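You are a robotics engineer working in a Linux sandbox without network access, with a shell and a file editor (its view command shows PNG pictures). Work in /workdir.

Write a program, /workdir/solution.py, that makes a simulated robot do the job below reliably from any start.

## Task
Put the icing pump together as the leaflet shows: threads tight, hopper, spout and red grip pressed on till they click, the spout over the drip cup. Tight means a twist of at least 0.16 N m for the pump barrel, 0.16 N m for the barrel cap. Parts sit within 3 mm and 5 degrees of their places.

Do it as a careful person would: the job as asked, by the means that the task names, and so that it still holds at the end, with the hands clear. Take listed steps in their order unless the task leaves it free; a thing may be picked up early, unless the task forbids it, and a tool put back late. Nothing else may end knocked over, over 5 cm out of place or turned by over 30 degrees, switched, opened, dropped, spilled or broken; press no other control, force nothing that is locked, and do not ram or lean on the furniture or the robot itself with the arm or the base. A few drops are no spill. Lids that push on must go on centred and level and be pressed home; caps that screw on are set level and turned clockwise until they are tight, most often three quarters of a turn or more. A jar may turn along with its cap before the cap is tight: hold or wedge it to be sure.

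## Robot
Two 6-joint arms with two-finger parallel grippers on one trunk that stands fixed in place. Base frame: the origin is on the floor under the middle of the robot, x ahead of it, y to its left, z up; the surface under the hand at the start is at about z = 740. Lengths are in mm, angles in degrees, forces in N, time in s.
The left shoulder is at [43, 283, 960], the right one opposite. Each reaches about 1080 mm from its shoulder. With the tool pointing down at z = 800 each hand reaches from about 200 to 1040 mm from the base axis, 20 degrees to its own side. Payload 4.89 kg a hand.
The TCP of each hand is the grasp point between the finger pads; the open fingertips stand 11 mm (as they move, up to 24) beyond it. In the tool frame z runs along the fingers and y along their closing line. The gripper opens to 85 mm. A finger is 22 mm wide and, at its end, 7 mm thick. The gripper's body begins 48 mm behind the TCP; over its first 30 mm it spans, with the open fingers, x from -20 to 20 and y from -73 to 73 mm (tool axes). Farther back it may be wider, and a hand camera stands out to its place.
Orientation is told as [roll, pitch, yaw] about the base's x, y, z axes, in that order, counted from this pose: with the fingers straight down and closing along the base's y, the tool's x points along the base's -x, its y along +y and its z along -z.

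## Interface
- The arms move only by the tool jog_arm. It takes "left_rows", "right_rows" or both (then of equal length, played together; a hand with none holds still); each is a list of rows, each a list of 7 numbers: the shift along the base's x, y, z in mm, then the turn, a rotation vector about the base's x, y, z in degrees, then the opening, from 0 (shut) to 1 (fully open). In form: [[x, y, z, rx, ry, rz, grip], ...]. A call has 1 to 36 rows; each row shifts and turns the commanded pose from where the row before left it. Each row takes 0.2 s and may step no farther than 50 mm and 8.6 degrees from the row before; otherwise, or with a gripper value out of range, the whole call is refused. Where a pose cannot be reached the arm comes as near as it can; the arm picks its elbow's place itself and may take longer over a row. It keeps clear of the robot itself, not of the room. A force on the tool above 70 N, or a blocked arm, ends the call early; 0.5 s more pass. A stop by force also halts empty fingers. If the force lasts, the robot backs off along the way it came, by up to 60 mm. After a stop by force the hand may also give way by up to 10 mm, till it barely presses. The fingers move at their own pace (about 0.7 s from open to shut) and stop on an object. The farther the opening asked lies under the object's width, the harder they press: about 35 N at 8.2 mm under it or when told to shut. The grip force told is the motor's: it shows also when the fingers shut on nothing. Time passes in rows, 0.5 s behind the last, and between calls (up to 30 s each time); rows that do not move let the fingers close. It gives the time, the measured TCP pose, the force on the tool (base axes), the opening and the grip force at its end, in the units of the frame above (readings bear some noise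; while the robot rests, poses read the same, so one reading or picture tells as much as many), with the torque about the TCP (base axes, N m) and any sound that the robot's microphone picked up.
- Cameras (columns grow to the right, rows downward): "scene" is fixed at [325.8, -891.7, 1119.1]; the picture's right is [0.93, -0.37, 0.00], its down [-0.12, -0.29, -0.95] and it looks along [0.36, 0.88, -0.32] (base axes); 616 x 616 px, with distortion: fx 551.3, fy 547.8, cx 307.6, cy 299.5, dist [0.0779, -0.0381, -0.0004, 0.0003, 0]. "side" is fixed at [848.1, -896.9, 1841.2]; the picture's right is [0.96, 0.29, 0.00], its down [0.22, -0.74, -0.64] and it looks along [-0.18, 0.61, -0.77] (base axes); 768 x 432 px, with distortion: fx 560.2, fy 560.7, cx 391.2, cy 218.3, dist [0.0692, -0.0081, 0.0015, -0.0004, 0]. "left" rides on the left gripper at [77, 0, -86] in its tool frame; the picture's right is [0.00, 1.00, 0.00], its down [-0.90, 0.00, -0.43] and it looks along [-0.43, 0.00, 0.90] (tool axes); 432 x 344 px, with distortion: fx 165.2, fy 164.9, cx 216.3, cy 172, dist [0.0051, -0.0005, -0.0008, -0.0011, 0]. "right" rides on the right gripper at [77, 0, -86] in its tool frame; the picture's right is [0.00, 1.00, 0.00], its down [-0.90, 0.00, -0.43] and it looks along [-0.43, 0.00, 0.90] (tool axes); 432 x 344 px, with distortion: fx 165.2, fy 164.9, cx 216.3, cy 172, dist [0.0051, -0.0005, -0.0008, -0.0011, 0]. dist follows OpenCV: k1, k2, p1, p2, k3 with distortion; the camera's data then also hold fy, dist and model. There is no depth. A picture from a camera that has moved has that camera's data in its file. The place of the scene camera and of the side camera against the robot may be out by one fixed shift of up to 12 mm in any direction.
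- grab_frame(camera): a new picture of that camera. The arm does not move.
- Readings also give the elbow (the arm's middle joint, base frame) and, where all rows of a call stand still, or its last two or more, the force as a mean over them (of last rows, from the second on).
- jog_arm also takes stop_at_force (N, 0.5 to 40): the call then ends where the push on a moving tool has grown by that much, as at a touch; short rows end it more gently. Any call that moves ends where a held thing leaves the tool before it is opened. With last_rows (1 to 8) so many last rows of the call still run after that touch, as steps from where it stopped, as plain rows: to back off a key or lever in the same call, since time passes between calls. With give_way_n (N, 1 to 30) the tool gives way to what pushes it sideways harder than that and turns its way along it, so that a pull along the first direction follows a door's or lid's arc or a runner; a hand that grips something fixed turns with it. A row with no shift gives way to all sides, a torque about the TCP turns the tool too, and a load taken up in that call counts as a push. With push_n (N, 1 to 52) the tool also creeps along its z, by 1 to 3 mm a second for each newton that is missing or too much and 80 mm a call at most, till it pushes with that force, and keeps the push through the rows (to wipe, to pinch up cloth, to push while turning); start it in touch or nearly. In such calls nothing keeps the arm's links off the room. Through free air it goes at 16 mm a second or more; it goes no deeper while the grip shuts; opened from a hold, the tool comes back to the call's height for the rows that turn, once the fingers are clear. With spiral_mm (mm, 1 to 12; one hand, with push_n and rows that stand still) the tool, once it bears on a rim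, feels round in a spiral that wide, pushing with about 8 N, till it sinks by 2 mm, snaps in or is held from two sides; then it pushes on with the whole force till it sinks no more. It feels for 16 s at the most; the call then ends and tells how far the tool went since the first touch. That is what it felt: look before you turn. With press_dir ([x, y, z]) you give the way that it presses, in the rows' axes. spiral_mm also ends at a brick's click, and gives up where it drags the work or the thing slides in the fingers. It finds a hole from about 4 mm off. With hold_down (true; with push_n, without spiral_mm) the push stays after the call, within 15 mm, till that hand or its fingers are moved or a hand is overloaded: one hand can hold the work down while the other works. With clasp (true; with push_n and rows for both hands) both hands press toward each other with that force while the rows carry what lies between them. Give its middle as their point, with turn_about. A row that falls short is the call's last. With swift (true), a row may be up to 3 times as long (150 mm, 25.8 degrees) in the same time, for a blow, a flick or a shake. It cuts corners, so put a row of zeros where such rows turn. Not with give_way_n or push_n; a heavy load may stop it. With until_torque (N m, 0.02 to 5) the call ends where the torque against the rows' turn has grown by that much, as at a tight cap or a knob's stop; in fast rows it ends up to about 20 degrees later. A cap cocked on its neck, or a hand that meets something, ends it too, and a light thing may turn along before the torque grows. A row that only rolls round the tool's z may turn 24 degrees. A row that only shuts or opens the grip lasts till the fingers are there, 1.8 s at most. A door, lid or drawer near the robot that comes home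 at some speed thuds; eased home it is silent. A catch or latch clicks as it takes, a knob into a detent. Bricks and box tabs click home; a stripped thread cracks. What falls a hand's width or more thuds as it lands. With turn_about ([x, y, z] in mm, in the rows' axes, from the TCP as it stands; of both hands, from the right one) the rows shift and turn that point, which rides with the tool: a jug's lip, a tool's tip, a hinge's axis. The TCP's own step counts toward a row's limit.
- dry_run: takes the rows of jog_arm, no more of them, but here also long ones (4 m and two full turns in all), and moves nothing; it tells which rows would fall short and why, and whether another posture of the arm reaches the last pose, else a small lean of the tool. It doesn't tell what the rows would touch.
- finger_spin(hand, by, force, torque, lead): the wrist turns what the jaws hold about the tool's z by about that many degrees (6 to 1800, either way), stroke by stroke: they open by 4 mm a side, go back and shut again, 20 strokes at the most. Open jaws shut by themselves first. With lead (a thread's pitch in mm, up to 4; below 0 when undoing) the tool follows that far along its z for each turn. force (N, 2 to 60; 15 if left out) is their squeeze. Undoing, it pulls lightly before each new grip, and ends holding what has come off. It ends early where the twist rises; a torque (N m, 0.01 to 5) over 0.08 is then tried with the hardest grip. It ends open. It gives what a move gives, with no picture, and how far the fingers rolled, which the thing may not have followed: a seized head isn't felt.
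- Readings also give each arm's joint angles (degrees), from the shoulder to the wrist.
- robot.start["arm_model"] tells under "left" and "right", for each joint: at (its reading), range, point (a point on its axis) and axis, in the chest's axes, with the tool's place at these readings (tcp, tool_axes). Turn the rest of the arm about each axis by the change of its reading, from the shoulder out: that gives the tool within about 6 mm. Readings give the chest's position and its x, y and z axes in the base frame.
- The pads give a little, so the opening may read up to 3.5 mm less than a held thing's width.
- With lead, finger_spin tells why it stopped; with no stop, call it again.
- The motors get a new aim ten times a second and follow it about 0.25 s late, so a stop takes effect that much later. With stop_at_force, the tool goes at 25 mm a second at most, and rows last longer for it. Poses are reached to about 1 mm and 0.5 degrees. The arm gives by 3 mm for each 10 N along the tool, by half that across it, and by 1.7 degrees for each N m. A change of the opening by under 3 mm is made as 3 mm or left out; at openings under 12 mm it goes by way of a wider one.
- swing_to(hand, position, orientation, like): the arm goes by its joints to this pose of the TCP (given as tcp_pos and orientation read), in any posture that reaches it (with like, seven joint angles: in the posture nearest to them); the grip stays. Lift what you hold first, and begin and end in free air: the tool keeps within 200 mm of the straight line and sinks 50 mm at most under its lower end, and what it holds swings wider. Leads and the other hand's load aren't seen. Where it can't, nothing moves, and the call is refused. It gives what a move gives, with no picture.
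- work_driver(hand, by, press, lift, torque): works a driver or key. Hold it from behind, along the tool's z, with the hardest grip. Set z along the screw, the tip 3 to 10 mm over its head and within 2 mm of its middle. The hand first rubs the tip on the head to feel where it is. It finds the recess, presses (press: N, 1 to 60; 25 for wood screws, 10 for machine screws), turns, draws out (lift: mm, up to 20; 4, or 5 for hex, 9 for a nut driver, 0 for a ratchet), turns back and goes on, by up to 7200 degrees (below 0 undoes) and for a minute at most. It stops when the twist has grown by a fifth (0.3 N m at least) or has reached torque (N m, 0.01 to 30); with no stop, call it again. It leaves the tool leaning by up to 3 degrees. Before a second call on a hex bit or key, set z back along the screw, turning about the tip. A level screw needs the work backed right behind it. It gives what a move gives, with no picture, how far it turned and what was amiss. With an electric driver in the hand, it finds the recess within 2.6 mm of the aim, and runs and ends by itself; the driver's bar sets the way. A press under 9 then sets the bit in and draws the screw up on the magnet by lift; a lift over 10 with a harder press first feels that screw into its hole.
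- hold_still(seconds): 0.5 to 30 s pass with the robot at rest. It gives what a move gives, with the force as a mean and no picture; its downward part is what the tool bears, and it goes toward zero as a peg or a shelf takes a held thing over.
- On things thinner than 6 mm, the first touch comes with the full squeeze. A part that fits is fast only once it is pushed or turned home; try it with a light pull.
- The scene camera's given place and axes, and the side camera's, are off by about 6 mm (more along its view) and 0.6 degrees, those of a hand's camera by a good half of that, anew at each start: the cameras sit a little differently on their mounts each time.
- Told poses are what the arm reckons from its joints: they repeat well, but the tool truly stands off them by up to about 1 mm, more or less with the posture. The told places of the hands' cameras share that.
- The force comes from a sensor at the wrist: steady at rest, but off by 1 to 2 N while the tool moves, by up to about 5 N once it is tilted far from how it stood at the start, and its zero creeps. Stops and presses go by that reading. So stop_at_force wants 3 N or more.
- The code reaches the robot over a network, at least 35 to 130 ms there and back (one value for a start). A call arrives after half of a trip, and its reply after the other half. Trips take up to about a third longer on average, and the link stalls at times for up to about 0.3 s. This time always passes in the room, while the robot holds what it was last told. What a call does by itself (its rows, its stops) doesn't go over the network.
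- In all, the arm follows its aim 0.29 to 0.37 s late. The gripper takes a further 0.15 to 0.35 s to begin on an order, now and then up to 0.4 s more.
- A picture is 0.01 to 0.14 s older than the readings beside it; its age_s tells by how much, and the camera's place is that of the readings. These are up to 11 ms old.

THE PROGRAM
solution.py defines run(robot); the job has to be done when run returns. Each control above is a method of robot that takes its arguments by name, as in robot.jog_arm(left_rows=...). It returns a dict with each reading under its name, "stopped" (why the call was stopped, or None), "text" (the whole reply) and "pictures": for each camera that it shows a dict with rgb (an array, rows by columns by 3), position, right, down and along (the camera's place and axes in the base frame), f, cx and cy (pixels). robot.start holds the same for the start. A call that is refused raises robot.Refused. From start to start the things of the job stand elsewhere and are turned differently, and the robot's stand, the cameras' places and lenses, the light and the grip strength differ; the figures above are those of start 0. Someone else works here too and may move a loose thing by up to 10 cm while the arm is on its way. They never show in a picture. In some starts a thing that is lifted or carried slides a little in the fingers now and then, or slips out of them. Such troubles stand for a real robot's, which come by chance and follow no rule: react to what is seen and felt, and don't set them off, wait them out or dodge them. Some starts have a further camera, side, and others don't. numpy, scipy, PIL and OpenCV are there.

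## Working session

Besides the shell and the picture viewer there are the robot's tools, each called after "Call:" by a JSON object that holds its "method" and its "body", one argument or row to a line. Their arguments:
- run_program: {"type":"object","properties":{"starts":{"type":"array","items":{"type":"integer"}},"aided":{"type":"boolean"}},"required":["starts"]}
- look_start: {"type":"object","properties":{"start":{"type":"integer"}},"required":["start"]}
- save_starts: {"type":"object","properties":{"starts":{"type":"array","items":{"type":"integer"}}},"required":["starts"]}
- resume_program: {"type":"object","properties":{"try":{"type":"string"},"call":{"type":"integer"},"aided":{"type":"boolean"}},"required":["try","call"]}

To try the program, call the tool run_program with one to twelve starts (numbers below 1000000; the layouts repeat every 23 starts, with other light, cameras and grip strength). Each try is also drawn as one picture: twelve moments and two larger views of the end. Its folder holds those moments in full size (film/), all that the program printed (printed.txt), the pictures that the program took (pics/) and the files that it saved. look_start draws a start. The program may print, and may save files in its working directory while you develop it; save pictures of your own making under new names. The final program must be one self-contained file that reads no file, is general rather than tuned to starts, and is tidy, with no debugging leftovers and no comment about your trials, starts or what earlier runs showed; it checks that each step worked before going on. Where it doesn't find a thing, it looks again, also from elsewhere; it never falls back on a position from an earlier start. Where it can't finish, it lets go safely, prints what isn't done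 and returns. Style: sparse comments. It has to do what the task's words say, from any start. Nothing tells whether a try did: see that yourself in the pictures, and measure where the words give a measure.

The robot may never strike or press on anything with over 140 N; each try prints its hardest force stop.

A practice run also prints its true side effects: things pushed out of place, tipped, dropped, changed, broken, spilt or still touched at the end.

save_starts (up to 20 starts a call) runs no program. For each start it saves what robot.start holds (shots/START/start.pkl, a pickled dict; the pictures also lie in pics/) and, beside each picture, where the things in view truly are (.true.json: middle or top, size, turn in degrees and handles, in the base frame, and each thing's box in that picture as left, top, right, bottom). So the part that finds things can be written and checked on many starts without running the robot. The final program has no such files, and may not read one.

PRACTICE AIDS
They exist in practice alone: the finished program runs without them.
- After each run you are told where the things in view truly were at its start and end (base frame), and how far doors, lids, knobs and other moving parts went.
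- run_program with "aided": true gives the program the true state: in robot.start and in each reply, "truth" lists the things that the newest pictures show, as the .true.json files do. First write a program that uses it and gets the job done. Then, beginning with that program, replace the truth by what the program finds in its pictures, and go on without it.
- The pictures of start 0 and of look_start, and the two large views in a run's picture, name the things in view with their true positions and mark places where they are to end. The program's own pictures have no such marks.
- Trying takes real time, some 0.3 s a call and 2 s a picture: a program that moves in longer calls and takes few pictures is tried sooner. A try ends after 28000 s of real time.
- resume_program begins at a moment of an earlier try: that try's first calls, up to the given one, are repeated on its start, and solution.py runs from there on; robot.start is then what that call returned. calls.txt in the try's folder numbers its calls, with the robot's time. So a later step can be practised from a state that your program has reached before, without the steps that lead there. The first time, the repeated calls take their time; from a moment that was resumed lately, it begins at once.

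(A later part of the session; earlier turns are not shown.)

```bash
cd /workdir && ls && ls dev runs | head -150 && wc -l dev/m*.py && cat dev/build.py
```

```text
dev
pics
runs
shots
solution.py
start0
tmp
dev:
base0.py
build.py
collect.py
data.py
fitdims.py
lib.py
m1_geom.py
m2_vision.py
m3_things.py
m4_motion.py
m5_job.py
mont.py
motion0.py
par.sh
rect.py
t_base.py
t_cal.py
t_collar.py
t_dbg.py
t_dims.py
t_drops.py
t_fing.py
t_fix.py
t_grip.py
t_hold.py
t_lid.py
t_map.py
t_parts.py
t_plan.py
t_rest.py
t_show.py
t_show2.py
t_spout.py
tail.py

runs:
003_start1
004_start7
005_start22
006_start22
009_start17
009_start40
009_start45
010_start40
011_start40
011_start45
012_start40
013_start0
014_start24
014_start25
014_start26
014_start27
014_start28
014_start29
014_start30
014_start31
014_start32
014_start33
014_start34
015_start35
015_start36
015_start37
015_start38
015_start39
015_start40
015_start41
015_start42
015_start43
015_start44
015_start45
016_start0
016_start24
016_start25
017_start17
017_start26
017_start27
017_start28
017_start30
017_start32
017_start34
017_start36
017_start41
017_start43
017_start44
017_start45
018_start0
018_start24
018_start29
018_start31
018_start33
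018_start35
018_start37
018_start38
018_start39
018_start41
018_start42
018_start44
  207 dev/m1_geom.py
  375 dev/m2_vision.py
  177 dev/m3_things.py
  299 dev/m4_motion.py
  506 dev/m5_job.py
   18 dev/mont.py
   52 dev/motion0.py
 1634 total
import sys,re
src=''.join(open(f'/workdir/dev/{m}.py').read() for m in ('m1_geom','m2_vision','m3_things','m4_motion','m5_job'))
if 'final' in sys.argv: src=''.join(l for l in src.splitlines(True) if not l.lstrip().startswith('dbg('))
else: src+='\nSTRESS = %s\n'%('stress' in sys.argv)+open('/workdir/dev/tail.py').read()
compile(src,'solution.py','exec')
open('/workdir/solution.py','w').write(src); print(len(src.splitlines()),'lines')
```

```bash
cd /workdir && cat dev/m5_job.py
```

```text
# ---------------------------------------------------------------- finding things

FLAT = (9, 9, 0.01, 0.01, 0.01, 5)
SEARCH_ORDER = ("ring", "collar", "outlet valve", "grip", "inlet valve", "cap", "lid", "hopper", "cup", "piston", "barrel", "spout")


class Bench:
    """Both hands, and where the things on the table are."""

    def __init__(self, robot):
        self.rig, self.rng = Rig(robot), np.random.default_rng(0)
        self.hands = [Hand(self.rig, side) for side in ("right", "left")]
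        self.base, self.leaflet, self.parts = make_base(), make_leaflet(), make_parts()
        self.boards = [make_board("barrel board", (72, 100), 12.5, 32), make_board("hopper board", (-58, 75), 16.5, 22)]
        self.floor = Floor([self.base, *self.boards])
        self.fitted, self.base_seen_by = {}, None

    def things(self, *but):
        but += tuple(hand.held for hand in self.hands)
        return [t for t in (self.base, self.leaflet, *self.boards, *self.parts.values()) if t.pose is not None and t not in but]

    def room(self, *but):
        return Room(self.things(*but), self.floor, np.inf if self.leaflet.pose is None else self.leaflet.pose[0, 3] + 100)

    def park(self, hand):
        T = pose([450, hand.sign * 550, 1050], DOWN)
        if norm(hand.aim[:3, 3] - T[:3, 3]) > 20:
            hand.travel(T, self.room())

    def other(self, hand):
        return self.hands[hand is self.hands[0]]

    def look_from(self, hand, poses):
        """A view from each of these poses, or from above it where something is in the way."""
        self.park(self.other(hand))
        room, views = self.room(), []
        if not hand.held and hand.opening < 85:
            hand.open(85)
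        for T in poses:
            higher = np.array([shifted(T, Z * rise) for rise in range(0, 120, 20)])
            _, slack, gap = room.arm(hand.chain, higher, np.vstack([BODY, finger_balls(85)]))
            for T in higher[(slack > 2) & (gap > 25)][:1]:
                hand.travel(T, room)
                views.append(hand.view())
        return views

    def sweep(self, hand, shift=(0, 0)):
        """Views of this hand's half of the table."""
        stops = [(590, y, -90) for y in (40, 200, 360, 520)] + [(810, y, 90) for y in (550, 390, 230, 70)]
        return self.look_from(hand, [pose([x + shift[0], hand.sign * (y + shift[1]), 925], turn(Z * hand.sign * yaw) @ DOWN) for x, y, yaw in stops])

    def sweep_far(self, hand):
        x = min(self.leaflet.pose[0, 3] - 80, 890)
        return self.look_from(hand, [pose([x, hand.sign * y, 915], DOWN) for y in (130, 310, 490)])

    def inspect(self, hand, point, *but):
        self.park(self.other(hand))
        return self.look_from(hand, view_poses(hand, self.room(*but), point))

    def spots(self, low, high, step=4, off=()):
        """Places on the floor, other than those that the things in off stand on."""
        spots = grid(np.arange(low[0], high[0], step), np.arange(low[1], high[1], step), [TABLE])
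        for thing in off:
            sides = ConvexHull(apply(thing.pose, thing.shape.hull)[:, :2]).equations
            spots = spots[(spots[:, :2] @ sides[:, :2].T + sides[:, 2]).max(1) > 0]
        spots[:, 2] = self.floor(spots)
        return spots

    def find_flat(self, thing, sight, low, high):
        """Finds the base, a board or the leaflet, which all stand level on the table."""
        spots = grid(np.arange(low[0], high[0], 6), np.arange(low[1], high[1], 6), [TABLE])
        support, T, _ = sight.search(thing, spots, Floor([]), self.rng, keep=3)[0]
        dbg("flat", thing, T, support)
        if support < 0.2:
            raise Trouble(f"the {thing.name} is not to be seen")
        return sight.fit(thing, pose([*T[:2, 3], TABLE], turn(Z * heading(T[:3, 0]))), FLAT)

    def survey(self, shift):
        """Finds everything, and sets each camera right against the base."""
        views = {hand: self.sweep(hand, shift) for hand in self.hands}
        for hand in self.hands:
            hand.camera.balance(views[hand])
        everywhere = Sight(sum(views.values(), []))
        self.base.pose = self.find_flat(self.base, everywhere, (420, -300), (880, 350))
        self.leaflet.pose = self.find_flat(self.leaflet, everywhere, (860, -250), (1130, 280))
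        for hand in self.hands[::-1]:
            ahead, middle = heading(self.base.middle - hand.chain.points[0]), self.base.middle
            ways = ((150, 0), (75, 20), (0, 0), (-75, 20), (-150, 10))
            views[hand] += self.sweep_far(hand)
            views[hand] += self.look_from(hand, [view_pose(middle, ahead + hand.sign * yaw, 200, lean) for yaw, lean in ways])
            sight = Sight([v for v in views[hand] if norm(v.eye - self.base.pose[:3, 3]) < 380])
            T = sight.fit(self.base, self.base.pose, FLAT, (3, 3), slide=12, camera=hand.camera)
            self.base.pose = sight.fit(self.base, T, FLAT, (3, 3, 2, 2, 1.5, 1.5, 1.5), slide=4, camera=hand.camera)
            self.base_seen_by = hand
            dbg("calibrated", self.base, self.base.pose, sight.support(self.base, self.base.pose), hand.camera.error[:3, 3], turn_of(hand.camera.error[:3, :3]))
        views = sum(views.values(), [])
        sight = Sight(views, [self.base])
        self.leaflet.pose = sight.fit(self.leaflet, self.leaflet.pose, FLAT, slide=6)
        for board, (low, high) in zip(self.boards, ((-580, 30), (70, 620))):
            board.pose = self.find_flat(board, sight, (500, low), (920, high))
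        for name in SEARCH_ORDER:
            self.parts[name].pose = self.guesses(self.parts[name], views)[0]

    def guesses(self, part, views, on_base=False):
        """Where the part may be on the whole table, or else on the base, the likeliest pose first."""
        if on_base:
            sight, spots = self.sight(views, self.base), self.spots(self.base.middle - 150, self.base.middle + 150, off=self.fitted)
        else:
            sight = Sight(views, self.things(part, self.leaflet, *self.boards))
            spots = self.spots((self.leaflet.middle[0] - 650, -700), (1060, 700), off=[self.leaflet, self.base])
        fits = sight.search(part, spots, self.floor, self.rng)
        dbg("guess", part, fits[0][1], [round(f[0], 2) for f in fits])
        places = np.array([apply(T, part.shape.centre) for _, T, _ in fits])
        return [T for i, (_, T, _) in enumerate(fits) if (norm(places[:i] - places[i]) > 40).all()]

    def sight(self, views, thing):
        near = [t for t in self.things(thing, self.leaflet, *self.boards) if norm(t.middle - thing.middle) < 110 + t.shape.radius]
        return Sight(views, covers=near)

    def track(self, part, views, thorough=True, doubt=1.0):
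        """Updates the part's pose from close views, if it is found within a hand's breadth of where it was."""
        sight, middle = self.sight(views, part), part.middle
        fits = [sight.settle(part, part.pose, self.floor, slide=3)]
        if thorough or fits[0][0] < part.sure:
            if self.floor(middle[None])[0] > TABLE + 12:
                perches = middle + grid(*[np.arange(-24, 25, 4)] * 2, np.arange(-24, 49, 4))
                fits += [(0.8 * support, T, False) for support, T, _ in sight.search(part, perches, NoFloor(), self.rng, keep=3)]
            spots = self.spots(middle - 130, middle + 130, off=self.things(part, self.base, *self.boards))
            fits += sight.search(part, spots, self.floor, self.rng, keep=4)
            best = max(fits, key=lambda f: f[0])[1]
            fits.append(sight.settle(part, best @ pose(part.shape.centre, DOWN) @ pose(-part.shape.centre), self.floor))
        support, T, flat = max(fits, key=lambda f: f[0])
        dbg("track" if thorough else "neighbour", part, T, [round(f[0], 2) for f in fits], flat)
        if support < part.sure * doubt:
            return False
        part.pose, part.flat = T @ pose(2 * part.shape.centre, DOWN) if part.reversible and T[2, 2] < 0 else T, flat
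        return True

    def locate(self, hand, part, doubt=1.0):
        """Measures the part from close by, and checks on its neighbours. Gives the views, or None if it is gone."""
        for _ in range(3):
            middle = part.middle
            views = self.inspect(hand, middle, part)
            if not views or not self.track(part, views, doubt=doubt):
                return None
            if norm(part.middle - middle) < 30:
                for other in self.parts.values():
                    seen = sum(v.at(v.free(), v.project(other.middle)) for v in views)
                    if other is not part and other not in self.fitted and norm(other.middle - middle) < 170 and seen > 1:
                        self.track(other, views, thorough=False)
                return views

    def hunt(self, part, doubt):
        """Looks over the whole table for a part that is not where it was."""
        last, views = part.pose, []
        for hand in self.hands:
            views += self.sweep(hand, self.rng.uniform((-70, -30), (0, 30))) + self.sweep_far(hand)
        for T in self.guesses(part, views)[:3] + self.guesses(part, views, on_base=True)[:1]:
            part.pose = T
            if self.locate(self.nearest(part), part, doubt):
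                return
        part.pose = last
        raise Trouble(f"the {part.name} is not to be seen")

    def nearest(self, part):
        return min(self.hands, key=lambda hand: hand.distance(part.middle))

    def put_base(self, T):
        self.base.pose = T
        for part, on_base in self.fitted.items():
            part.pose = T @ on_base

    def locate_base(self, hand):
        """Measures the base with this hand's own camera, since the two arms differ a little."""
        for _ in range(3):
            middle = self.base.middle
            sight = self.sight(self.inspect(hand, middle + Z * 10, self.base), self.base)
            T = sight.fit(self.base, self.base.pose, FLAT, (3, 2, 1.5, 1.5), slide=3)
            dbg("base", self.base, T, sight.support(self.base, T), (T - self.base.pose)[:2, 3])
            if sight.support(self.base, T) < 0.35:
                T = self.find_flat(self.base, sight, middle - 140, middle + 140)
            self.put_base(T)
            self.base_seen_by = hand
            if norm(self.base.middle - middle) < 10:
                return

    def base_is_steady(self, view):
        sight = self.sight([view], self.base)
        T = sight.fit(self.base, self.base.pose, FLAT, (3, 2, 1.5, 1.5), slide=3)
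        moved = norm(apply(T, self.base.shape.hull) - apply(self.base.pose, self.base.shape.hull)).max()
        dbg("hover base", self.base, T, sight.support(self.base, T), (T - self.base.pose)[:2, 3], moved)
        return moved < 2.5 and sight.support(self.base, T) > 0.2

    def check_hold(self, hand, view):
        """Sees whether the held part has slid in the fingers, and by how much. One view tells little about depth."""
        view.held = []
        part, T, sight = hand.held, hand.pose @ hand.hold, Sight([view])
        ray = (apply(T, part.shape.centre) - view.eye) @ hand.pose[:3, :3]
        axes = hand.pose[:3, :3] @ swing(Z, unit(ray * [1, 0, 1]))
        fits = [sight.fit(part, T, (4, 0.05, 0.5, 0.05, 2, 0.05), (3, 2, 1.5, 1.5), slide, axes) for slide in (0, 10)]
        support, U = max(((sight.support(part, U), U) for U in fits), key=lambda f: f[0])
        moved = norm(apply(U, part.shape.hull) - apply(T, part.shape.hull)).max()
        dbg("in hand", part, U, sight.support(part, T), support, (U - T)[:3, 3] @ hand.pose[:3, :3], turn_of(U[:3, :3] @ T[:3, :3].T) @ hand.pose[:3, :3], moved)
        if moved > 1.5 and support > max(0.15, 1.4 * sight.support(part, T)):
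            hand.hold = inverse(hand.pose) @ U
            dbg("SLID")


# ---------------------------------------------------------------- the job

TWIST = 0.3
PRESSES = {"grip": (30, 0), "hopper": (88, 75)}  # the height of the face to press on, and the fingers' opening


class Job(Bench):
    def on_seat(self, part, height):
        seat = SEATS[part.name]
        return self.base.pose @ pose([seat.x, seat.y, height])

    def seat_poses(self, part, height):
        return np.array([self.on_seat(part, height) @ spin(yaw) for yaw in (range(0, 360, 15) if part.round else [0])])

    def fitter(self, part):
        """Of the hands that can reach the part's seat, the one that suits best."""
        seat, hold, room = SEATS[part.name], HOLDS[part.name][0], self.room(part)
        seats, tools = self.seat_poses(part, seat.rest), [spin(side) @ from_above(hold, seat.tips + 2) for side in hold.sides or [0]]

        def cost(hand):
            strain = min(best_place(hand, room, seats, tool, hold.width + 10, lift=seat.lift)[0] for tool in tools)
            return min(strain, 100) * 15 + hand.distance(part.middle) - 100 * (hand is self.base_seen_by)
        return min(self.hands, key=cost)

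    def work_spots(self, hands, part):
        """Level places well inside the table's edges, in easy reach and with room for the part, and what speaks against each."""
        reach = part.shape.radius + 12
        (x, right), (_, left) = (board.middle[:2] for board in self.boards)
        spots = self.spots((max(440, x - 280), right - 70), (821, left + 70), 20)
        spots = spots[(np.max([hand.distance(spots) for hand in hands], 0) < 760) & (spots[:, 2] < TABLE + 12)]
        spots = spots[(self.floor(spots[:, None] + circle(reach, 0, 8)) == spots[:, 2:]).all(1)]
        points = self.room(part).points
        free = cKDTree(points[points[:, 2] > TABLE + 12, :2]).query(spots[:, :2])[0] - reach
        costs = short_of(free, 90) / 8 + norm(spots - part.middle) / 120 + short_of(spots[:, 0], 480) / 30
        taken = []
        for i in np.argsort(costs):
            if free[i] > 15 and len(taken) < 10 and (norm(spots[taken] - spots[i]) > 55).all():
                taken.append(i)
        return spots[taken], costs[taken]

    def resting_places(self, hand, fitter, part, room, lying=False):
        """A function that gives the poses in which the part can be put down in a given rest, and their costs."""
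        spots, costs = self.work_spots((hand, fitter), part)
        stands = np.array([pose(spot) @ spin(yaw) for spot in spots for yaw in range(0, 360, 30)]).reshape(-1, 4, 4)
        costs = np.repeat(costs, 12)

        def places(rest):
            goals = stands @ pose(-apply(rest, part.shape.centre) * [1, 1, 0]) @ rest
            if not lying:
                return goals, costs
            top_end = pose(part.shape.centre + Z * 20, turn(np.cross(Z, rest[2, :3]) * 45) @ DOWN)
            return goals, costs + np.minimum(30, np.min([room.strain(hand.chain, goals @ top_end @ spin(a)) for a in range(0, 360, 45)], 0))
        return places

    def plan(self, hand, fitter, part):
        """A grasp that takes the part to its seat; else one that stands it up; else one that lays it down more handily."""
        seat, room = SEATS[part.name], self.room(part)
        seats = self.seat_poses(part, seat.rest)
        return (hand is fitter and plan_grasp(hand, part, room, None, lambda _: (seats, 0), seat.lift)
                or plan_grasp(hand, part, room, part.standing, self.resting_places(hand, fitter, part, room))
                or plan_grasp(hand, part, room, part.lying, self.resting_places(hand, fitter, part, room, lying=True)))

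    def pick(self, hand, part, grasp, views, trusting):
        hand.open(grasp.opening)
        hand.travel(backed(part.pose @ grasp.tool, 50), self.room())
        view = hand.view()
        sight = self.sight([view], part)
        T = sight.fit(part, part.pose, FLAT if part.flat else (3, 3, 0.5, 1, 1, 2), (3, 2, 1.5, 1.5), slide=2)
        moved = norm(apply(T, part.shape.centre) - part.middle)
        dbg("pre-grasp", part, T, sight.support(part, T), (T - part.pose)[:3, 3])
        if moved < 3 and sight.support(part, T) > 0.12:
            part.pose = blend(part.pose, T, 0.5) if part.flat else self.sight(views + [view], part).fit(part, part.pose, reaches=(1.5, 1.5))
        elif not trusting:
            raise Trouble("it has moved")
        T = part.pose @ grasp.tool
        if hand.feel(backed(T, 12), 6, step=5) or hand.feel(T, 6):
            if norm(hand.pose[:3, 3] - T[:3, 3]) > 2.5:
                raise Trouble("the fingers met something")
            hand.go(backed(hand.aim, 1.5))
        hand.open(grasp.hold.squeeze)
        dbg("gripped", hand.width, hand.rig.now[hand.side + "_grip_force"])
        if not max(grasp.hold.width - 3.5, grasp.hold.squeeze + 1.5, 2) < hand.width < grasp.hold.width + 4.5:
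            hand.open(max(grasp.opening, hand.width + 8))
            raise Trouble("the grip missed")
        off = inverse(hand.pose) @ T
        hand.held, hand.gripped = part, hand.width
        hand.hold = pose(off[:3, 3] * [1, 0, 1], turn(turn_of(off[:3, :3]) * Y)) @ inverse(grasp.tool)
        if hand.feel(shifted(hand.aim, Z * 10), 14, step=4):
            hand.let_go(grasp.opening)
            raise Trouble("it is stuck")
        hand.go(shifted(hand.aim, Z * 35), step=12)

    def set_down(self, hand, goal):
        hand.travel(shifted(goal @ inverse(hand.hold), Z * 40), self.room())
        self.check_hold(hand, hand.view())
        T = goal @ inverse(hand.hold)
        hand.feel(shifted(T, Z * 8), step=5) or hand.feel(shifted(T, -Z * 5), step=1.5)
        dbg("set down", hand.held, hand.pose @ hand.hold, (hand.pose - T)[:3, 3])
        hand.let_go(hand.gripped + 11)

    def fetch(self, fitter, part, attempt):
        """Takes the part so that it can be fitted, putting it down and taking it anew if need be. Gives its turn on the seat."""
        doubt, unable = max(0.7, 0.85 ** (attempt // 2)), None
        for _ in range(6):
            handy = fitter.distance(part.middle) < (800 if tilt_of(part.pose) < 30 else 700)
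            hand = self.other(unable) if unable else fitter if handy else self.nearest(part)
            if hand is fitter and self.base_seen_by is not hand:
                self.locate_base(hand)
            middle, views = part.middle, self.locate(hand, part, doubt)
            if not views:
                self.hunt(part, doubt)
                continue
            grasp = self.plan(hand, fitter, part)
            dbg("plan", hand.side, grasp and (round(grasp.cost, 1), grasp.hold, grasp.opening, grasp.seats, angle(grasp.tool[:3, 2], -Z), tilt_of(part.pose @ grasp.tool), grasp.goal[:3, 3], tilt_of(grasp.goal)))
            unable = not grasp and hand
            if unable:
                continue
            self.pick(hand, part, grasp, views, trusting=attempt > 1 and norm(part.middle - middle) < 1.5)
            if grasp.seats:
                return heading((inverse(self.base.pose) @ grasp.goal)[:3, 0])
            self.set_down(hand, grasp.goal)
        raise Trouble("there is no way to take it")

    def insert(self, hand, part, yaw):
        """Lowers the held part on to its seat, feeling round for it if it does not go in."""
        seat = SEATS[part.name]

        def tool(height):
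            return self.on_seat(part, height) @ spin(yaw) @ inverse(hand.hold)

        def left():
            return (hand.pose @ hand.hold)[2, 3] - TABLE - seat.rest

        for attempt in range(3):
            hand.travel(tool(seat.rest + seat.lift), self.room())
            view = hand.view()
            if not self.base_is_steady(view):
                self.locate_base(hand)
                hand.travel(tool(seat.rest + seat.lift), self.room())
                view = hand.view()
            self.check_hold(hand, view)
            hand.go(tool(seat.clear + 7), step=6)
            hand.feel(tool(seat.rest - 4))
            dbg("down", left(), (inverse(tool(seat.rest) @ hand.hold) @ hand.pose @ hand.hold)[:2, 3])
            if left() > 2.2:
                hand.play([], 3, push_n=8, spiral_mm=4, press_dir=[0, 0, -1])
                hand.play([shifted(hand.aim, Z * 3)])
                hand.feel(shifted(hand.aim, -Z * (left() + 4)))
                dbg("SPIRAL", left(), (inverse(tool(seat.rest) @ hand.hold) @ hand.pose @ hand.hold)[:2, 3])
            if left() < (2.2, 3, 6)[attempt]:
                return
            hand.go(shifted(hand.aim, Z * (seat.lift - left())), step=6)
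        raise Trouble("it does not go on")

    def come_over(self, hand, part, tool, opening):
        """Brings the empty hand just over a tool pose on the seated part's axis, and gives that pose."""
        part.pose = self.on_seat(part, SEATS[part.name].rest)
        seats = self.seat_poses(part, SEATS[part.name].rest)
        goal = best_place(hand, self.room(part), seats, tool, opening, angle((seats @ tool)[:, :3, 0], hand.aim[:3, 0]) / 60)[1]
        if goal is None:
            raise Trouble("there is no room for the hand")
        hand.travel(backed(goal @ tool, 45), self.room())
        hand.open(opening)
        return goal @ tool

    def twist(self, hand, part, by, torque):
        """Turns the part from a fresh grip on its axis. Gives how far, and whether the twist stopped it."""
        hold = HOLDS[part.name][0]
        T = self.come_over(hand, part, from_above(hold, SEATS[part.name].tips), hold.width + 12)
        if hand.feel(T, 6, step=5):
            raise Trouble("the fingers met something")
        rolled, tight = 0, False
        for _ in range(3 if by > 0 else 1):
            if not tight:
                reply = hand.spin(by, torque)
                rolled, tight = rolled + abs(reply["fingers rolled"]), "twist" in (reply["stopped"] or "")
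                dbg("spun", reply["stopped"], rolled, hand.pose[2, 3] - T[2, 3], hand.width)
        hand.let_go(hold.width + 12)
        return rolled, tight

    def screw(self, hand, part):
        """Screws the part down until it is tight. If it gets tight without being home, it is undone again."""
        seat = SEATS[part.name]
        rolled, tight = self.twist(hand, part, 1500, TWIST)
        if not tight:
            raise Trouble("the thread did not take")
        if abs(rolled / 360 * PITCH - (seat.rest - seat.home)) > 1.2 and not self.sits(hand, part):
            self.twist(hand, part, -min(rolled + 200, 1500), 2 * TWIST)
            raise Trouble("it is cocked on its thread")

    def push(self, hand, snaps):
        for force in (24, 32, 40):
            if self.rig.snaps == snaps:
                hand.play([], 7, push_n=force, press_dir=[0, 0, -1])
                dbg("pushed", force, self.rig.snaps, hand.pose[2, 3], hand.width)
        if self.rig.snaps == snaps:
            raise Trouble("it did not click")

    def press(self, hand, part, snaps):
        """Presses the part home with the fingertips, straight along its axis."""
        height, opening = PRESSES[part.name]
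        T = self.come_over(hand, part, pose(Z * (height + fingertip(opening)), DOWN), opening)
        hand.feel(backed(T, 6), step=5) or hand.feel(backed(T, -4))
        dbg("touch", (hand.pose - T)[:3, 3])
        if abs(hand.pose[2, 3] - T[2, 3]) > 3.5:
            raise Trouble("it is not where it should be pressed")
        self.push(hand, snaps)
        hand.go(backed(hand.aim, 40), step=12)

    def sits(self, hand, part, loosely=False):
        """Whether the part is seen in its place: from where the hand is, or else from all round."""
        seat = SEATS[part.name]
        play = (seat.rest - seat.home) / 2 * loosely
        home = part.pose = self.on_seat(part, seat.home + play)
        for again in (False, True)[loosely:]:
            sight = self.sight(self.inspect(hand, part.middle, part) if again else [hand.view()], part)
            T = sight.fit(part, home, (3, 3, 3, 4, 4, 5) if again else (0.5, 0.5, 3, 1, 1, 5), (3, 2, 1.5, 1.5), slide=3)
            off = norm(np.maximum(abs(apply(T, part.shape.centre) - part.middle) - Z * play, 0))
            lean = max(tilt_of(T), angle(T[:3, 0], home[:3, 0]) * (not part.round))
            dbg("sits", part, T, again, sight.support(part, T), (inverse(home) @ T)[:3, 3], off, lean)
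            if sight.support(part, T) > (0.8 if loosely else 0.5) * part.sure and off < 2.5 and lean < 4.5:
                return True
        return False

    def stayed_on(self, hand, part):
        """After trouble: whether the part is on its seat. If it is not, it will be looked for below where it was."""
        if norm((part.pose - self.on_seat(part, 0))[:2, 3]) < 12:
            return self.sits(hand, part, loosely=True)
        part.pose = shifted(part.pose, -Z * max(0, self.floor.gap(apply(part.pose, part.shape.hull))))
        return False

    def fit(self, part, attempt, snaps):
        seat, hand = SEATS[part.name], self.fitter(part)
        pushed_in_hand = seat.fixing == "press" and part.name not in PRESSES
        if not (attempt and self.stayed_on(hand, part)) or pushed_in_hand and self.rig.snaps == snaps:
            self.insert(hand, part, self.fetch(hand, part, attempt))
            if pushed_in_hand:
                self.push(hand, snaps)
                hand.feel(shifted(hand.aim, Z * 6), 8)
            hand.let_go(hand.gripped + 11)
            if not seat.fixing and not self.sits(hand, part):
                raise Trouble("it is not in its place")
        if seat.fixing == "screw":
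            self.screw(hand, part)
        elif part.name in PRESSES and self.rig.snaps == snaps:
            self.press(hand, part, snaps)
        part.pose = self.on_seat(part, seat.home)
        self.fitted[part] = inverse(self.base.pose) @ part.pose

    def free_hands(self):
        """After trouble: backs off, and stands down whatever is still held."""
        for hand in self.hands:
            with suppress(Trouble):
                if hand.held:
                    hand.go(shifted(hand.aim, Z * 30), step=8)
                    room, part = self.room(), hand.held
                    rest = min([np.eye(4)] + part.lying, key=lambda r: angle(r[2, :3], (hand.pose @ hand.hold)[2, :3]))
                    goals, costs = self.resting_places(hand, hand, part, room)(rest)
                    goal = best_place(hand, room, goals, inverse(hand.hold), hand.gripped + 10, costs)[1]
                    if goal is not None:
                        self.set_down(hand, goal)
            with suppress(Trouble):
                if hand.held:
                    hand.feel(shifted(hand.aim, Z * (TABLE - hand.aim[2, 3])), step=5)
                    hand.let_go(hand.gripped + 11)
                elif hand.pose[2, 3] < SAFE + 80:
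                    hand.go(backed(hand.aim, 40), step=10)

    def persist(self, what, step, attempts):
        for attempt in range(attempts):
            try:
                step(attempt)
                return True
            except Trouble as trouble:
                print(f"{what}: {trouble}")
                self.free_hands()
        return False

    def assemble(self):
        """Fits the parts in order, and gives the names of those that are not done."""
        todo = list(SEATS)
        if self.persist("looking round", lambda attempt: self.survey((-30 * attempt, 25 * attempt)), 3):
            while todo:
                part, snaps = self.parts[todo[0]], self.rig.snaps
                dbg("=====", part.name)
                if not self.persist(part.name, lambda attempt: self.fit(part, attempt, snaps), 8):
                    break
                todo.pop(0)
        for hand in self.hands:
            self.persist("clearing the hands", lambda _: self.park(hand), 2)
        return todo


def run(robot):
    todo = Job(robot).assemble()
    print("Not done: " + ", ".join(todo) if todo else "The pump is assembled.")
```

```bash
cd /workdir && cat dev/m1_geom.py dev/m3_things.py
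```

```text
"""Assembles the icing pump in the leaflet's order, finding every part with the hand cameras."""
from collections import namedtuple
from contextlib import suppress
from functools import cached_property, lru_cache

import cv2
import numpy as np
from scipy.spatial import ConvexHull, cKDTree
from scipy.spatial.transform import Rotation

# ---------------------------------------------------------------- geometry (mm, degrees)

X, Y, Z = np.eye(3)
DOWN = np.diag([-1.0, 1.0, -1.0])


def turn(vec):
    return Rotation.from_rotvec(vec, degrees=True).as_matrix()


def turn_of(rot):
    return Rotation.from_matrix(rot).as_rotvec(degrees=True)


def norm(v):
    return np.linalg.norm(v, axis=-1)


def unit(v):
    v = np.asarray(v, float)
    return v / np.maximum(norm(v), 1e-9)[..., None]


def dot(a, b):
    return (a * b).sum(-1)


def angle(a, b):
    return np.degrees(np.arccos(np.clip(dot(unit(a), unit(b)), -1, 1)))


def heading(v):
    return np.degrees(np.arctan2(v[1], v[0]))


def wrap(deg):
    return (deg + 180) % 360 - 180


def pose(pos=(0, 0, 0), rot=np.eye(3)):
    T = np.eye(4)
    T[:3, :3], T[:3, 3] = rot, pos
    return T


def inverse(T):
    return pose(-T[:3, 3] @ T[:3, :3], T[:3, :3].T)


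def apply(T, pts):
    return np.asarray(pts, float) @ T[:3, :3].T + T[:3, 3]


def carry(poses, pts):
    """The same points as each of a stack of poses places them."""
    return pts @ poses[:, :3, :3].transpose(0, 2, 1) + poses[:, None, :3, 3]


def shifted(T, by):
    return pose(by) @ T


def backed(T, by):
    return T @ pose(-Z * by)


def blend(A, B, share):
    return pose(A[:3, 3] + share * (B[:3, 3] - A[:3, 3]), turn(share * turn_of(B[:3, :3] @ A[:3, :3].T)) @ A[:3, :3])


def spin(deg):
    return pose(rot=turn(Z * deg))


def tilt_of(T):
    return angle(T[..., :3, 2], Z)


def short_of(value, enough):
    return np.maximum(enough - value, 0)


def swing(a, b):
    """The shortest rotation that takes direction a to direction b."""
    axis = np.cross(a, b)
    if norm(axis) < 1e-9:
        axis = np.cross(a, X if abs(a[0]) < 0.9 else Y)
    return turn(unit(axis) * angle(a, b))


def grid(*axes):
    return np.stack(np.meshgrid(*axes, indexing="ij"), -1).reshape(-1, len(axes))


def circle(r, z, gap):
    t = np.linspace(0, 2 * np.pi, max(8, int(2 * np.pi * r / gap)), endpoint=False)
    return np.c_[r * np.cos(t), r * np.sin(t), z + 0 * t]


# ---------------------------------------------------------------- the robot's build

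def fingertip(width):
    """How far the fingertips stand beyond the TCP."""
    return 57.15 * np.sqrt(1 - ((width / 2 - 5.9) / 57.15) ** 2) - 32.8


def finger_links(width):
    """The links of one finger as slabs: both ends in the tool's (y, z), the radius, and half the width in x."""
    y, z = width / 2, fingertip(width)
    knuckle = (55 + width / 12, -63 - width / 3.6)
    return [((y + 3.5, z - 3), (y + 3.5, z - 34), 3.5, 11), ((y + 8, z - 11), (y + 9, z - 44), 6, 11.5),
            ((y + 7, z - 44.5), (y + 25.7, z - 51), 6, 13.5), ((y + 7, z - 44.5), (12.7, -76.6), 6, 19.5),
            ((y + 25.7, z - 51), knuckle, 7, 13.5), ((0, -58), (15, -58), 10, 20)]


def finger_corners(width):
    clouds = []
    for a, b, r, half in finger_links(width):
        pts = np.vstack([grid([-half, 0, half], [y - r, y + r], [z - r, z + r]) for y, z in (a, b)])
        clouds += [pts, pts * [1, -1, 1]]
    return np.array(clouds)


def finger_distance(pts, width):
    """How near these points, given in the tool's frame, come to the fingers."""
    pts = pts[(abs(pts[:, 0]) < 45) & (pts[:, 2] < 50)]
    yz, least = np.c_[abs(pts[:, 1]), pts[:, 2]], 25.0
    for a, b, r, half in finger_links(width) if len(pts) else ():
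        way = np.subtract(b, a)
        side = norm(yz - a - np.clip((yz - a) @ way / (way @ way), 0, 1)[:, None] * way) - r
        least = min(least, np.hypot(np.maximum(side, 0), np.maximum(abs(pts[:, 0]) - half, 0)).min())
    return least


def finger_balls(width):
    y, z = width / 2, fingertip(width)
    one = np.array([(0, y + 6, z - 10, 13), (0, y + 8, z - 30, 14), (0, y + 16, z - 50, 19), (0, 45, -65, 22), (0, 12, -66, 24)])
    return np.vstack([one, one * [1, -1, 1, 1]])


# balls (x, y, z, radius) round the gripper's body, its camera and the wrist
BODY = np.array([(0, y, -100, 36) for y in (-12, 12)] + [(0, 0, z, 48) for z in range(-125, -250, -30)]
                + [(82, 0, -96, 26), (55, 0, -112, 16), (-45, 0, -105, 20)], float)


class Chain:
    """Kinematics of one arm, in the posture (elbow up, wrist unflipped) that it starts in."""

    def __init__(self, model, chest):
        live = [i for i, a in enumerate(model["axis"]) if norm(np.array(a)) > 0.5]
        self.at = np.array(model["at"])[live]
        self.low, self.high = np.array(model["range"])[live].T
        self.points = np.array(model["point"])[live] + chest
        self.axes = unit(np.array(model["axis"])[live])
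        self.tool = pose(np.array(model["tcp"]) + chest, Rotation.from_matrix(np.array(model["tool_axes"]).T).as_matrix())
        p, n = self.points, self.axes[1]
        self.reach = dot(self.tool[:3, 3] - p[4], self.tool[:3, 2])
        wrist = self.tool[:3, 3] - self.reach * self.tool[:3, 2]
        self.offset = dot(wrist - p[0], n)
        self.links = [v - dot(v, n) * n for v in (p[2] - p[1], p[3] - p[2], wrist - p[3])]
        self.flip = np.sign(dot(np.cross(n, self.tool[:3, 2]), self.links[2]))

    def forward(self, q):
        """The tool's rotations for a stack of joint angles."""
        R = np.eye(3)
        for axis, d in zip(self.axes, (q - self.at).T):
            R = R @ turn(np.outer(d, axis))
        return R @ self.tool[:3, :3]

    def solve(self, T):
        """For a stack of tool poses: joint angles, the room to any limit (below 0: out of reach) and the wrist's joints."""
        T = np.asarray(T).reshape(-1, 4, 4)
        z = T[:, :3, 2]
        rel = T[:, :3, 3] - self.reach * z - self.points[0]
        az = np.arctan2(rel[:, 1], rel[:, 0]) - np.arcsin(np.clip(self.offset / norm(rel[:, :2]), -1, 1))
        ahead = np.stack([np.cos(az), np.sin(az), 0 * az], 1)
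        n = np.cross(Z, ahead)
        m = self.flip * unit(np.cross(n, z))
        upper, fore, short = (norm(v) for v in self.links)
        span = rel - self.offset * n - short * m
        dist = norm(span)
        lift = np.arccos(np.clip((upper ** 2 + dist ** 2 - fore ** 2) / (2 * upper * dist), -1, 1))[:, None]
        u = upper * (np.cos(lift) * unit(span) + np.sin(lift) * np.cross(unit(span), n))
        wanted = (n, u, span - u, m, z, T[:, :3, 0])
        rest = (self.axes[1], *self.links, self.tool[:3, 2], self.tool[:3, 0])
        R, q = np.tile(np.eye(3), (len(T), 1, 1)), []
        for axis, a, b in zip(self.axes, rest, wanted):
            k, a = R @ axis, R @ a
            d = np.degrees(np.arctan2(dot(np.cross(a, b), k), dot(a, b) - dot(a, k) * dot(b, k)))
            R = turn(k * d[:, None]) @ R
            q.append(d)
        middle = (self.low + self.high) / 2
        q = middle + wrap(self.at + np.array(q).T - middle)
        slack = np.minimum(q - self.low, self.high - q).min(1)
        slack = np.minimum(slack, (upper + fore - dist) / 2 - 5)
        wrist = self.points[0] + np.stack([rel, rel - short * m, span, 0.7 * span + 0.3 * u], 1)
        return q, np.minimum(slack, 90 - abs(abs(q[:, 4]) - 90) - 15), wrist


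# ---------------------------------------------------------------- the things of the job

TABLE = 740.0


class Thing:
    """A thing to be found. ups: the directions in it that can point up at rest; core: points inside it of its colour."""

    def __init__(self, name, shape, colour, core, ups=((0, 0, 1),), yaws=None, tries=60000, sure=0.35, reversible=False):
        self.name, self.shape, self.colour, self.tries, self.sure, self.reversible = name, shape, colour, tries, sure, reversible
        self.pose, self.flat = None, False
        self.core = np.vstack([circle(r, z, 99) for r, z in core]) if len(core[0]) == 2 else np.array(core, float)
        self.round = yaws is None
        self.telling = 2 if self.round else 1
        self.rests = []
        for up in unit(ups):
            turns = [0] if self.round and abs(up[2]) > 0.99 else range(0, 360, 15) if self.round else yaws
            self.rests.append(turn(np.outer(turns, Z)) @ swing(up, Z))

    @cached_property
    def lying(self):
        """Its poses on its side, on a floor at height 0."""
        rots = [rots[0] @ turn(Z * a) for rots in self.rests if abs(rots[0][2, 2]) < 0.7 for a in (0, 180)[:1 + self.round]]
        return [self.grounded(rot) for rot in rots]

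    @cached_property
    def standing(self):
        """Its upright pose, and those that lean so little that it rights itself when it is let go."""
        skin = self.shape.skin
        weight = skin.mean(0)
        tipping = np.degrees(np.arctan2(norm(skin[skin[:, 2] < 0.5, :2]).max() - norm(weight[:2]), weight[2]))
        return [self.grounded(turn(Y * lean)) for lean in (0, 10, -10, 20, -20, 30, -30) if abs(lean) < 0.6 * tipping]

    def grounded(self, rot):
        return pose(-Z * (self.shape.hull @ rot[2]).min(), rot)

    @property
    def middle(self):
        return apply(self.pose, self.shape.centre)


def turned(name, shape, colour, core, tilts, **more):
    return Thing(name, shape, colour, core, [turn(Y * t) @ Z for t in tilts], **more)


class Floor:
    """The height of what things can rest on: the table, and the flat tops of the things on it."""

    def __init__(self, things):
        self.things = things

    def __call__(self, pts, margin=1.0):
        z = np.full(pts.shape[:-1], TABLE)
        for thing in self.things:
            if thing.pose is not None:
                xy = apply(inverse(thing.pose), pts)[..., :2]
                for low, high in thing.shape.boxes:
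                    over = ((xy > low[:2] - margin) & (xy < high[:2] + margin)).all(-1)
                    z[over] = np.maximum(z[over], TABLE + high[2] + 0.3)
        return z

    def gap(self, pts, margin=0.0):
        return (pts[..., 2] - self(pts, margin)).min(-1)


class NoFloor:
    """For a thing that may be perched on anything."""

    def gap(self, pts):
        return np.zeros(pts.shape[:-2])


def make_base():
    shape = Shape().box([-128.9, -79, 7], [128.9, 79, 15.4], trim=8).box([-110.4, 0, 18.5], [110.4, 60, 48.9])
    shape.lathe([(18, 49.8), (18.1, 73.9), (13.7, 73.9), (13.7, 49.8)], pose([-78, 30, 0]), soft=(3,))
    shape.lathe([(0, 49.9), (15.6, 49.9), (15.7, 59), (0, 59)], pose([10, 30, 0]))
    shape.lathe([(13.1, 49.8), (13.2, 73.1), (8.6, 73.1), (8.6, 49.8)], pose([85, 30, 0]), soft=(3,))
    shape.lathe([(30.3, 18), (30, 23.2), (24.7, 23.2), (24.7, 18)], pose([85, -46, 0]))
    return Thing("base", shape, "maroon", grid(np.linspace(-115, 40, 8), [-65, -40], [15]), yaws=range(0, 360, 4), tries=90000)


def make_board(name, peg, r, top):
    shape = Shape().box([-129.2, -139.2, 0.5], [129.2, 139.2, 10], trim=4)
    shape.lathe([(0, 10), (r, 10), (r, top), (0, top)], pose([*peg, 0]))
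    core = grid([-122, -60, 60, 122], [-132, -60, 60, 132], [10])
    return Thing(name, shape, "slate", core, yaws=range(-134, -44, 4), tries=90000)


def make_leaflet():
    shape, corners = Shape(), [(-210, -96, 0), (210, -96, 0), (210, 92, 263), (-210, 92, 263)]
    shape.lines = list(zip(corners, corners[1:] + corners[:1]))
    sheet = grid(np.linspace(-210, 210, 71), np.linspace(0, 1, 55)) @ [[1, 0, 0], [0, 188, 263]] - [0, 96, 0]
    shape.sheets = [sheet, sheet[::9] * [1, 1, 0]]
    return Thing("leaflet", shape, "white", grid([-204, 204], [0.05, 0.15, 0.25, 0.35]) @ [[1, 0, 0], [0, 188, 263]] - [0, 96, 0],
                 yaws=range(-100, -79, 2), tries=90000)


def make_parts():
    barrel = Shape().lathe([(16.7, 0), (22.4, 0), (22.4, 14.2), (19.9, 14.2), (16.7, 14.2)], soft=(4,))
    barrel.lathe([(19.9, 14), (19.9, 63)], soft=(0, 1), clear=True).lathe([(16.4, 62.7), (19.9, 62.7), (19.9, 75), (16.4, 75)], soft=(0,))
    piston = Shape().lathe([(0, 0), (13.5, 0), (15.2, 2), (15.2, 14.3), (3.85, 14.3), (3.85, 99.5), (0, 99.5)], soft=(2,))
    cap = Shape().lathe([(4.6, 11.5), (22, 11.5), (22, 0), (24.8, 0), (24.8, 15.9), (4.3, 15.9)])
    collar = Shape().lathe([(4.2, 0), (11.8, 0), (11.8, 13.9), (4.2, 13.9)])
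    grip = Shape().lathe([(0, 12), (4.3, 12), (4.3, 0), (11, 0), (11, 11.8), (16.5, 14), (17.8, 16.5), (17.9, 23.3), (16.8, 25.5),
                          (12.2, 29), (0, 30)], soft=(1, 5, 6, 7, 8, 9))
    inlet = Shape().lathe([(0, 0), (10, 0), (11.9, 2), (11.9, 12), (6.5, 13.4), (6, 37.7), (0, 37.7)], soft=(2,))
    outlet = Shape().lathe([(0, 0), (6, 0), (8, 2), (8, 12), (6.2, 13.4), (5.5, 37.7), (0, 37.7)], soft=(2,))
    ring = Shape().lathe([(18.5, 0), (25.9, 0), (25.9, 8.6), (18.5, 8.2)])
    cup = Shape().lathe([(0, 0), (22.8, 0), (24.4, 1.5), (24.6, 30.1), (20.7, 30.1), (21, 3.5), (0, 3.5)], soft=(2,))
    spout = Shape().lathe([(0, 25), (15, 25), (15, 0), (17.9, 0), (17.9, 44), (16.8, 46.3), (5, 52), (0, 52)], soft=(1, 4, 6))
    bend = [(12 * np.cos(t) - 12, 60 + 12 * np.sin(t)) for t in np.radians([0, 30, 60, 90])]
    tube = [(0, y, z) for y, z in [(0, 52)] + bend + [(-76 - y, z) for y, z in bend[::-1]] + [(-76, 44)]]
    for a, b in zip(tube, tube[1:]):
        spout.rod(a, b, 4.9)
    hopper = Shape().lathe([(18, 0), (23.4, 0), (23.5, 23.2), (17.9, 23.1)])
    hopper.lathe([(22.3, 23.3), (43.4, 50.4), (43.5, 83.4)], soft=(0, 2), clear=True)
    hopper.lathe([(44.5, 83.4), (44.6, 88.2), (40.2, 88.2), (43.5, 83.4)], soft=(0, 3))
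    lid = Shape().lathe([(0, 0), (37.5, 0), (39.6, 2), (39.6, 7), (46, 7), (46.2, 10.2), (9, 10.2), (9.8, 30), (0, 30)], soft=(2, 3))
    parts = [
        turned("barrel", barrel, "grey", [(10, 30), (10, 50)], (0, 92, 180), sure=0.25),
        turned("piston", piston, "white", [(11, 7)], (0, 97)),
        turned("cap", cap, "black", [(12, 14), (20, 14)], (0, 90, 180)),
        turned("collar", collar, "yellow", [(9, 4), (9, 10)], (0, 90), tries=15000, reversible=True),
        turned("grip", grip, "red", [(8, 6), (14, 20)], (0, 66, 90, 180), tries=15000),
        turned("inlet valve", inlet, "red", [(8, 7), (3, 28)], (0, 103, 180), tries=15000),
        turned("outlet valve", outlet, "green", [(5, 7), (3, 28)], (0, 96, 180), tries=15000),
        turned("ring", ring, "blue", [(22, 3), (22, 6)], (0, 90), tries=15000, reversible=True),
        turned("cup", cup, "white", [(22, 25), (12, 2)], (0, 90, 180)),
        Thing("spout", spout, "grey", [(10, 15), (10, 35)], [(0, 0, 1), (1, 0.17, 0), (-1, 0.17, 0)], range(0, 360, 12), 90000, 0.25),
        turned("hopper", hopper, "grey", [(21, 12)], (0, 68, 180), sure=0.27),
        turned("lid", lid, "white", [(20, 9), (40, 9)], (0, 154), sure=0.25),
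    ]
    return {p.name: p for p in parts}


# Where a part is gripped: its width there, from low to high along its axis, how far off the axis, from which sides
# if not from any, and the opening to ask for. The first hold of each part is the one it is fitted with.
Hold = namedtuple("Hold", "width low high offset sides squeeze", defaults=(0, None, 0))
HOLDS = {
    "barrel": [Hold(40, 17, 75)],
    "piston": [Hold(7.8, 17, 99), Hold(30.4, 2, 14)],
    "cap": [Hold(49.6, 0, 16)],
    "collar": [Hold(23.6, 0, 14)],
    "grip": [Hold(35.8, 15, 25), Hold(22, 0, 11)],
    "inlet valve": [Hold(12.7, 15, 38), Hold(23.8, 2, 13)],
    "outlet valve": [Hold(12, 15, 38), Hold(16, 2, 13)],
    "ring": [Hold(51.8, 0, 9, squeeze=47.3)],
    "cup": [Hold(49, 2, 30)],
    "spout": [Hold(10, 55, 75, sides=(90, -90)), Hold(35.8, 0, 44)],
    "hopper": [Hold(4.8, 60, 88, offset=-42), Hold(47, 0, 23)],
    "lid": [Hold(19.6, 13, 30)],
}

# A part's place on the base, in the leaflet's order. Heights of its foot: where it is clear of all below, where it
# rests loosely and where it ends. tips: the height on the part that the fingertips reach down to.
class Seat(namedtuple("Seat", "x y clear rest home tips fixing")):
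    @property
    def lift(self):
        return self.clear + 22 - self.rest


SEATS = {
    "barrel": Seat(10, 30, 60, 56, 50, 50, "screw"),
    "piston": Seat(10, 30, 125, 60, 60, 73, None),
    "cap": Seat(10, 30, 160, 121, 115, 3.5, "screw"),
    "collar": Seat(10, 30, 160, 131, 131, 3, None),
    "grip": Seat(10, 30, 160, 149.3, 148, 10, "press"),
    "inlet valve": Seat(-78, 30, 74, 50, 50, 27, None),
    "outlet valve": Seat(85, 30, 74, 50, 50, 27, None),
    "ring": Seat(-78, 30, 88, 50, 50, 2, None),
    "cup": Seat(85, -46, 24, 18, 18, 14, None),
    "spout": Seat(85, 30, 88, 51.3, 50.3, 54, "press"),
    "hopper": Seat(-78, 30, 88, 60.3, 59, 70, "press"),
    "lid": Seat(-78, 30, 147, 140, 140, 15, None),
}
```

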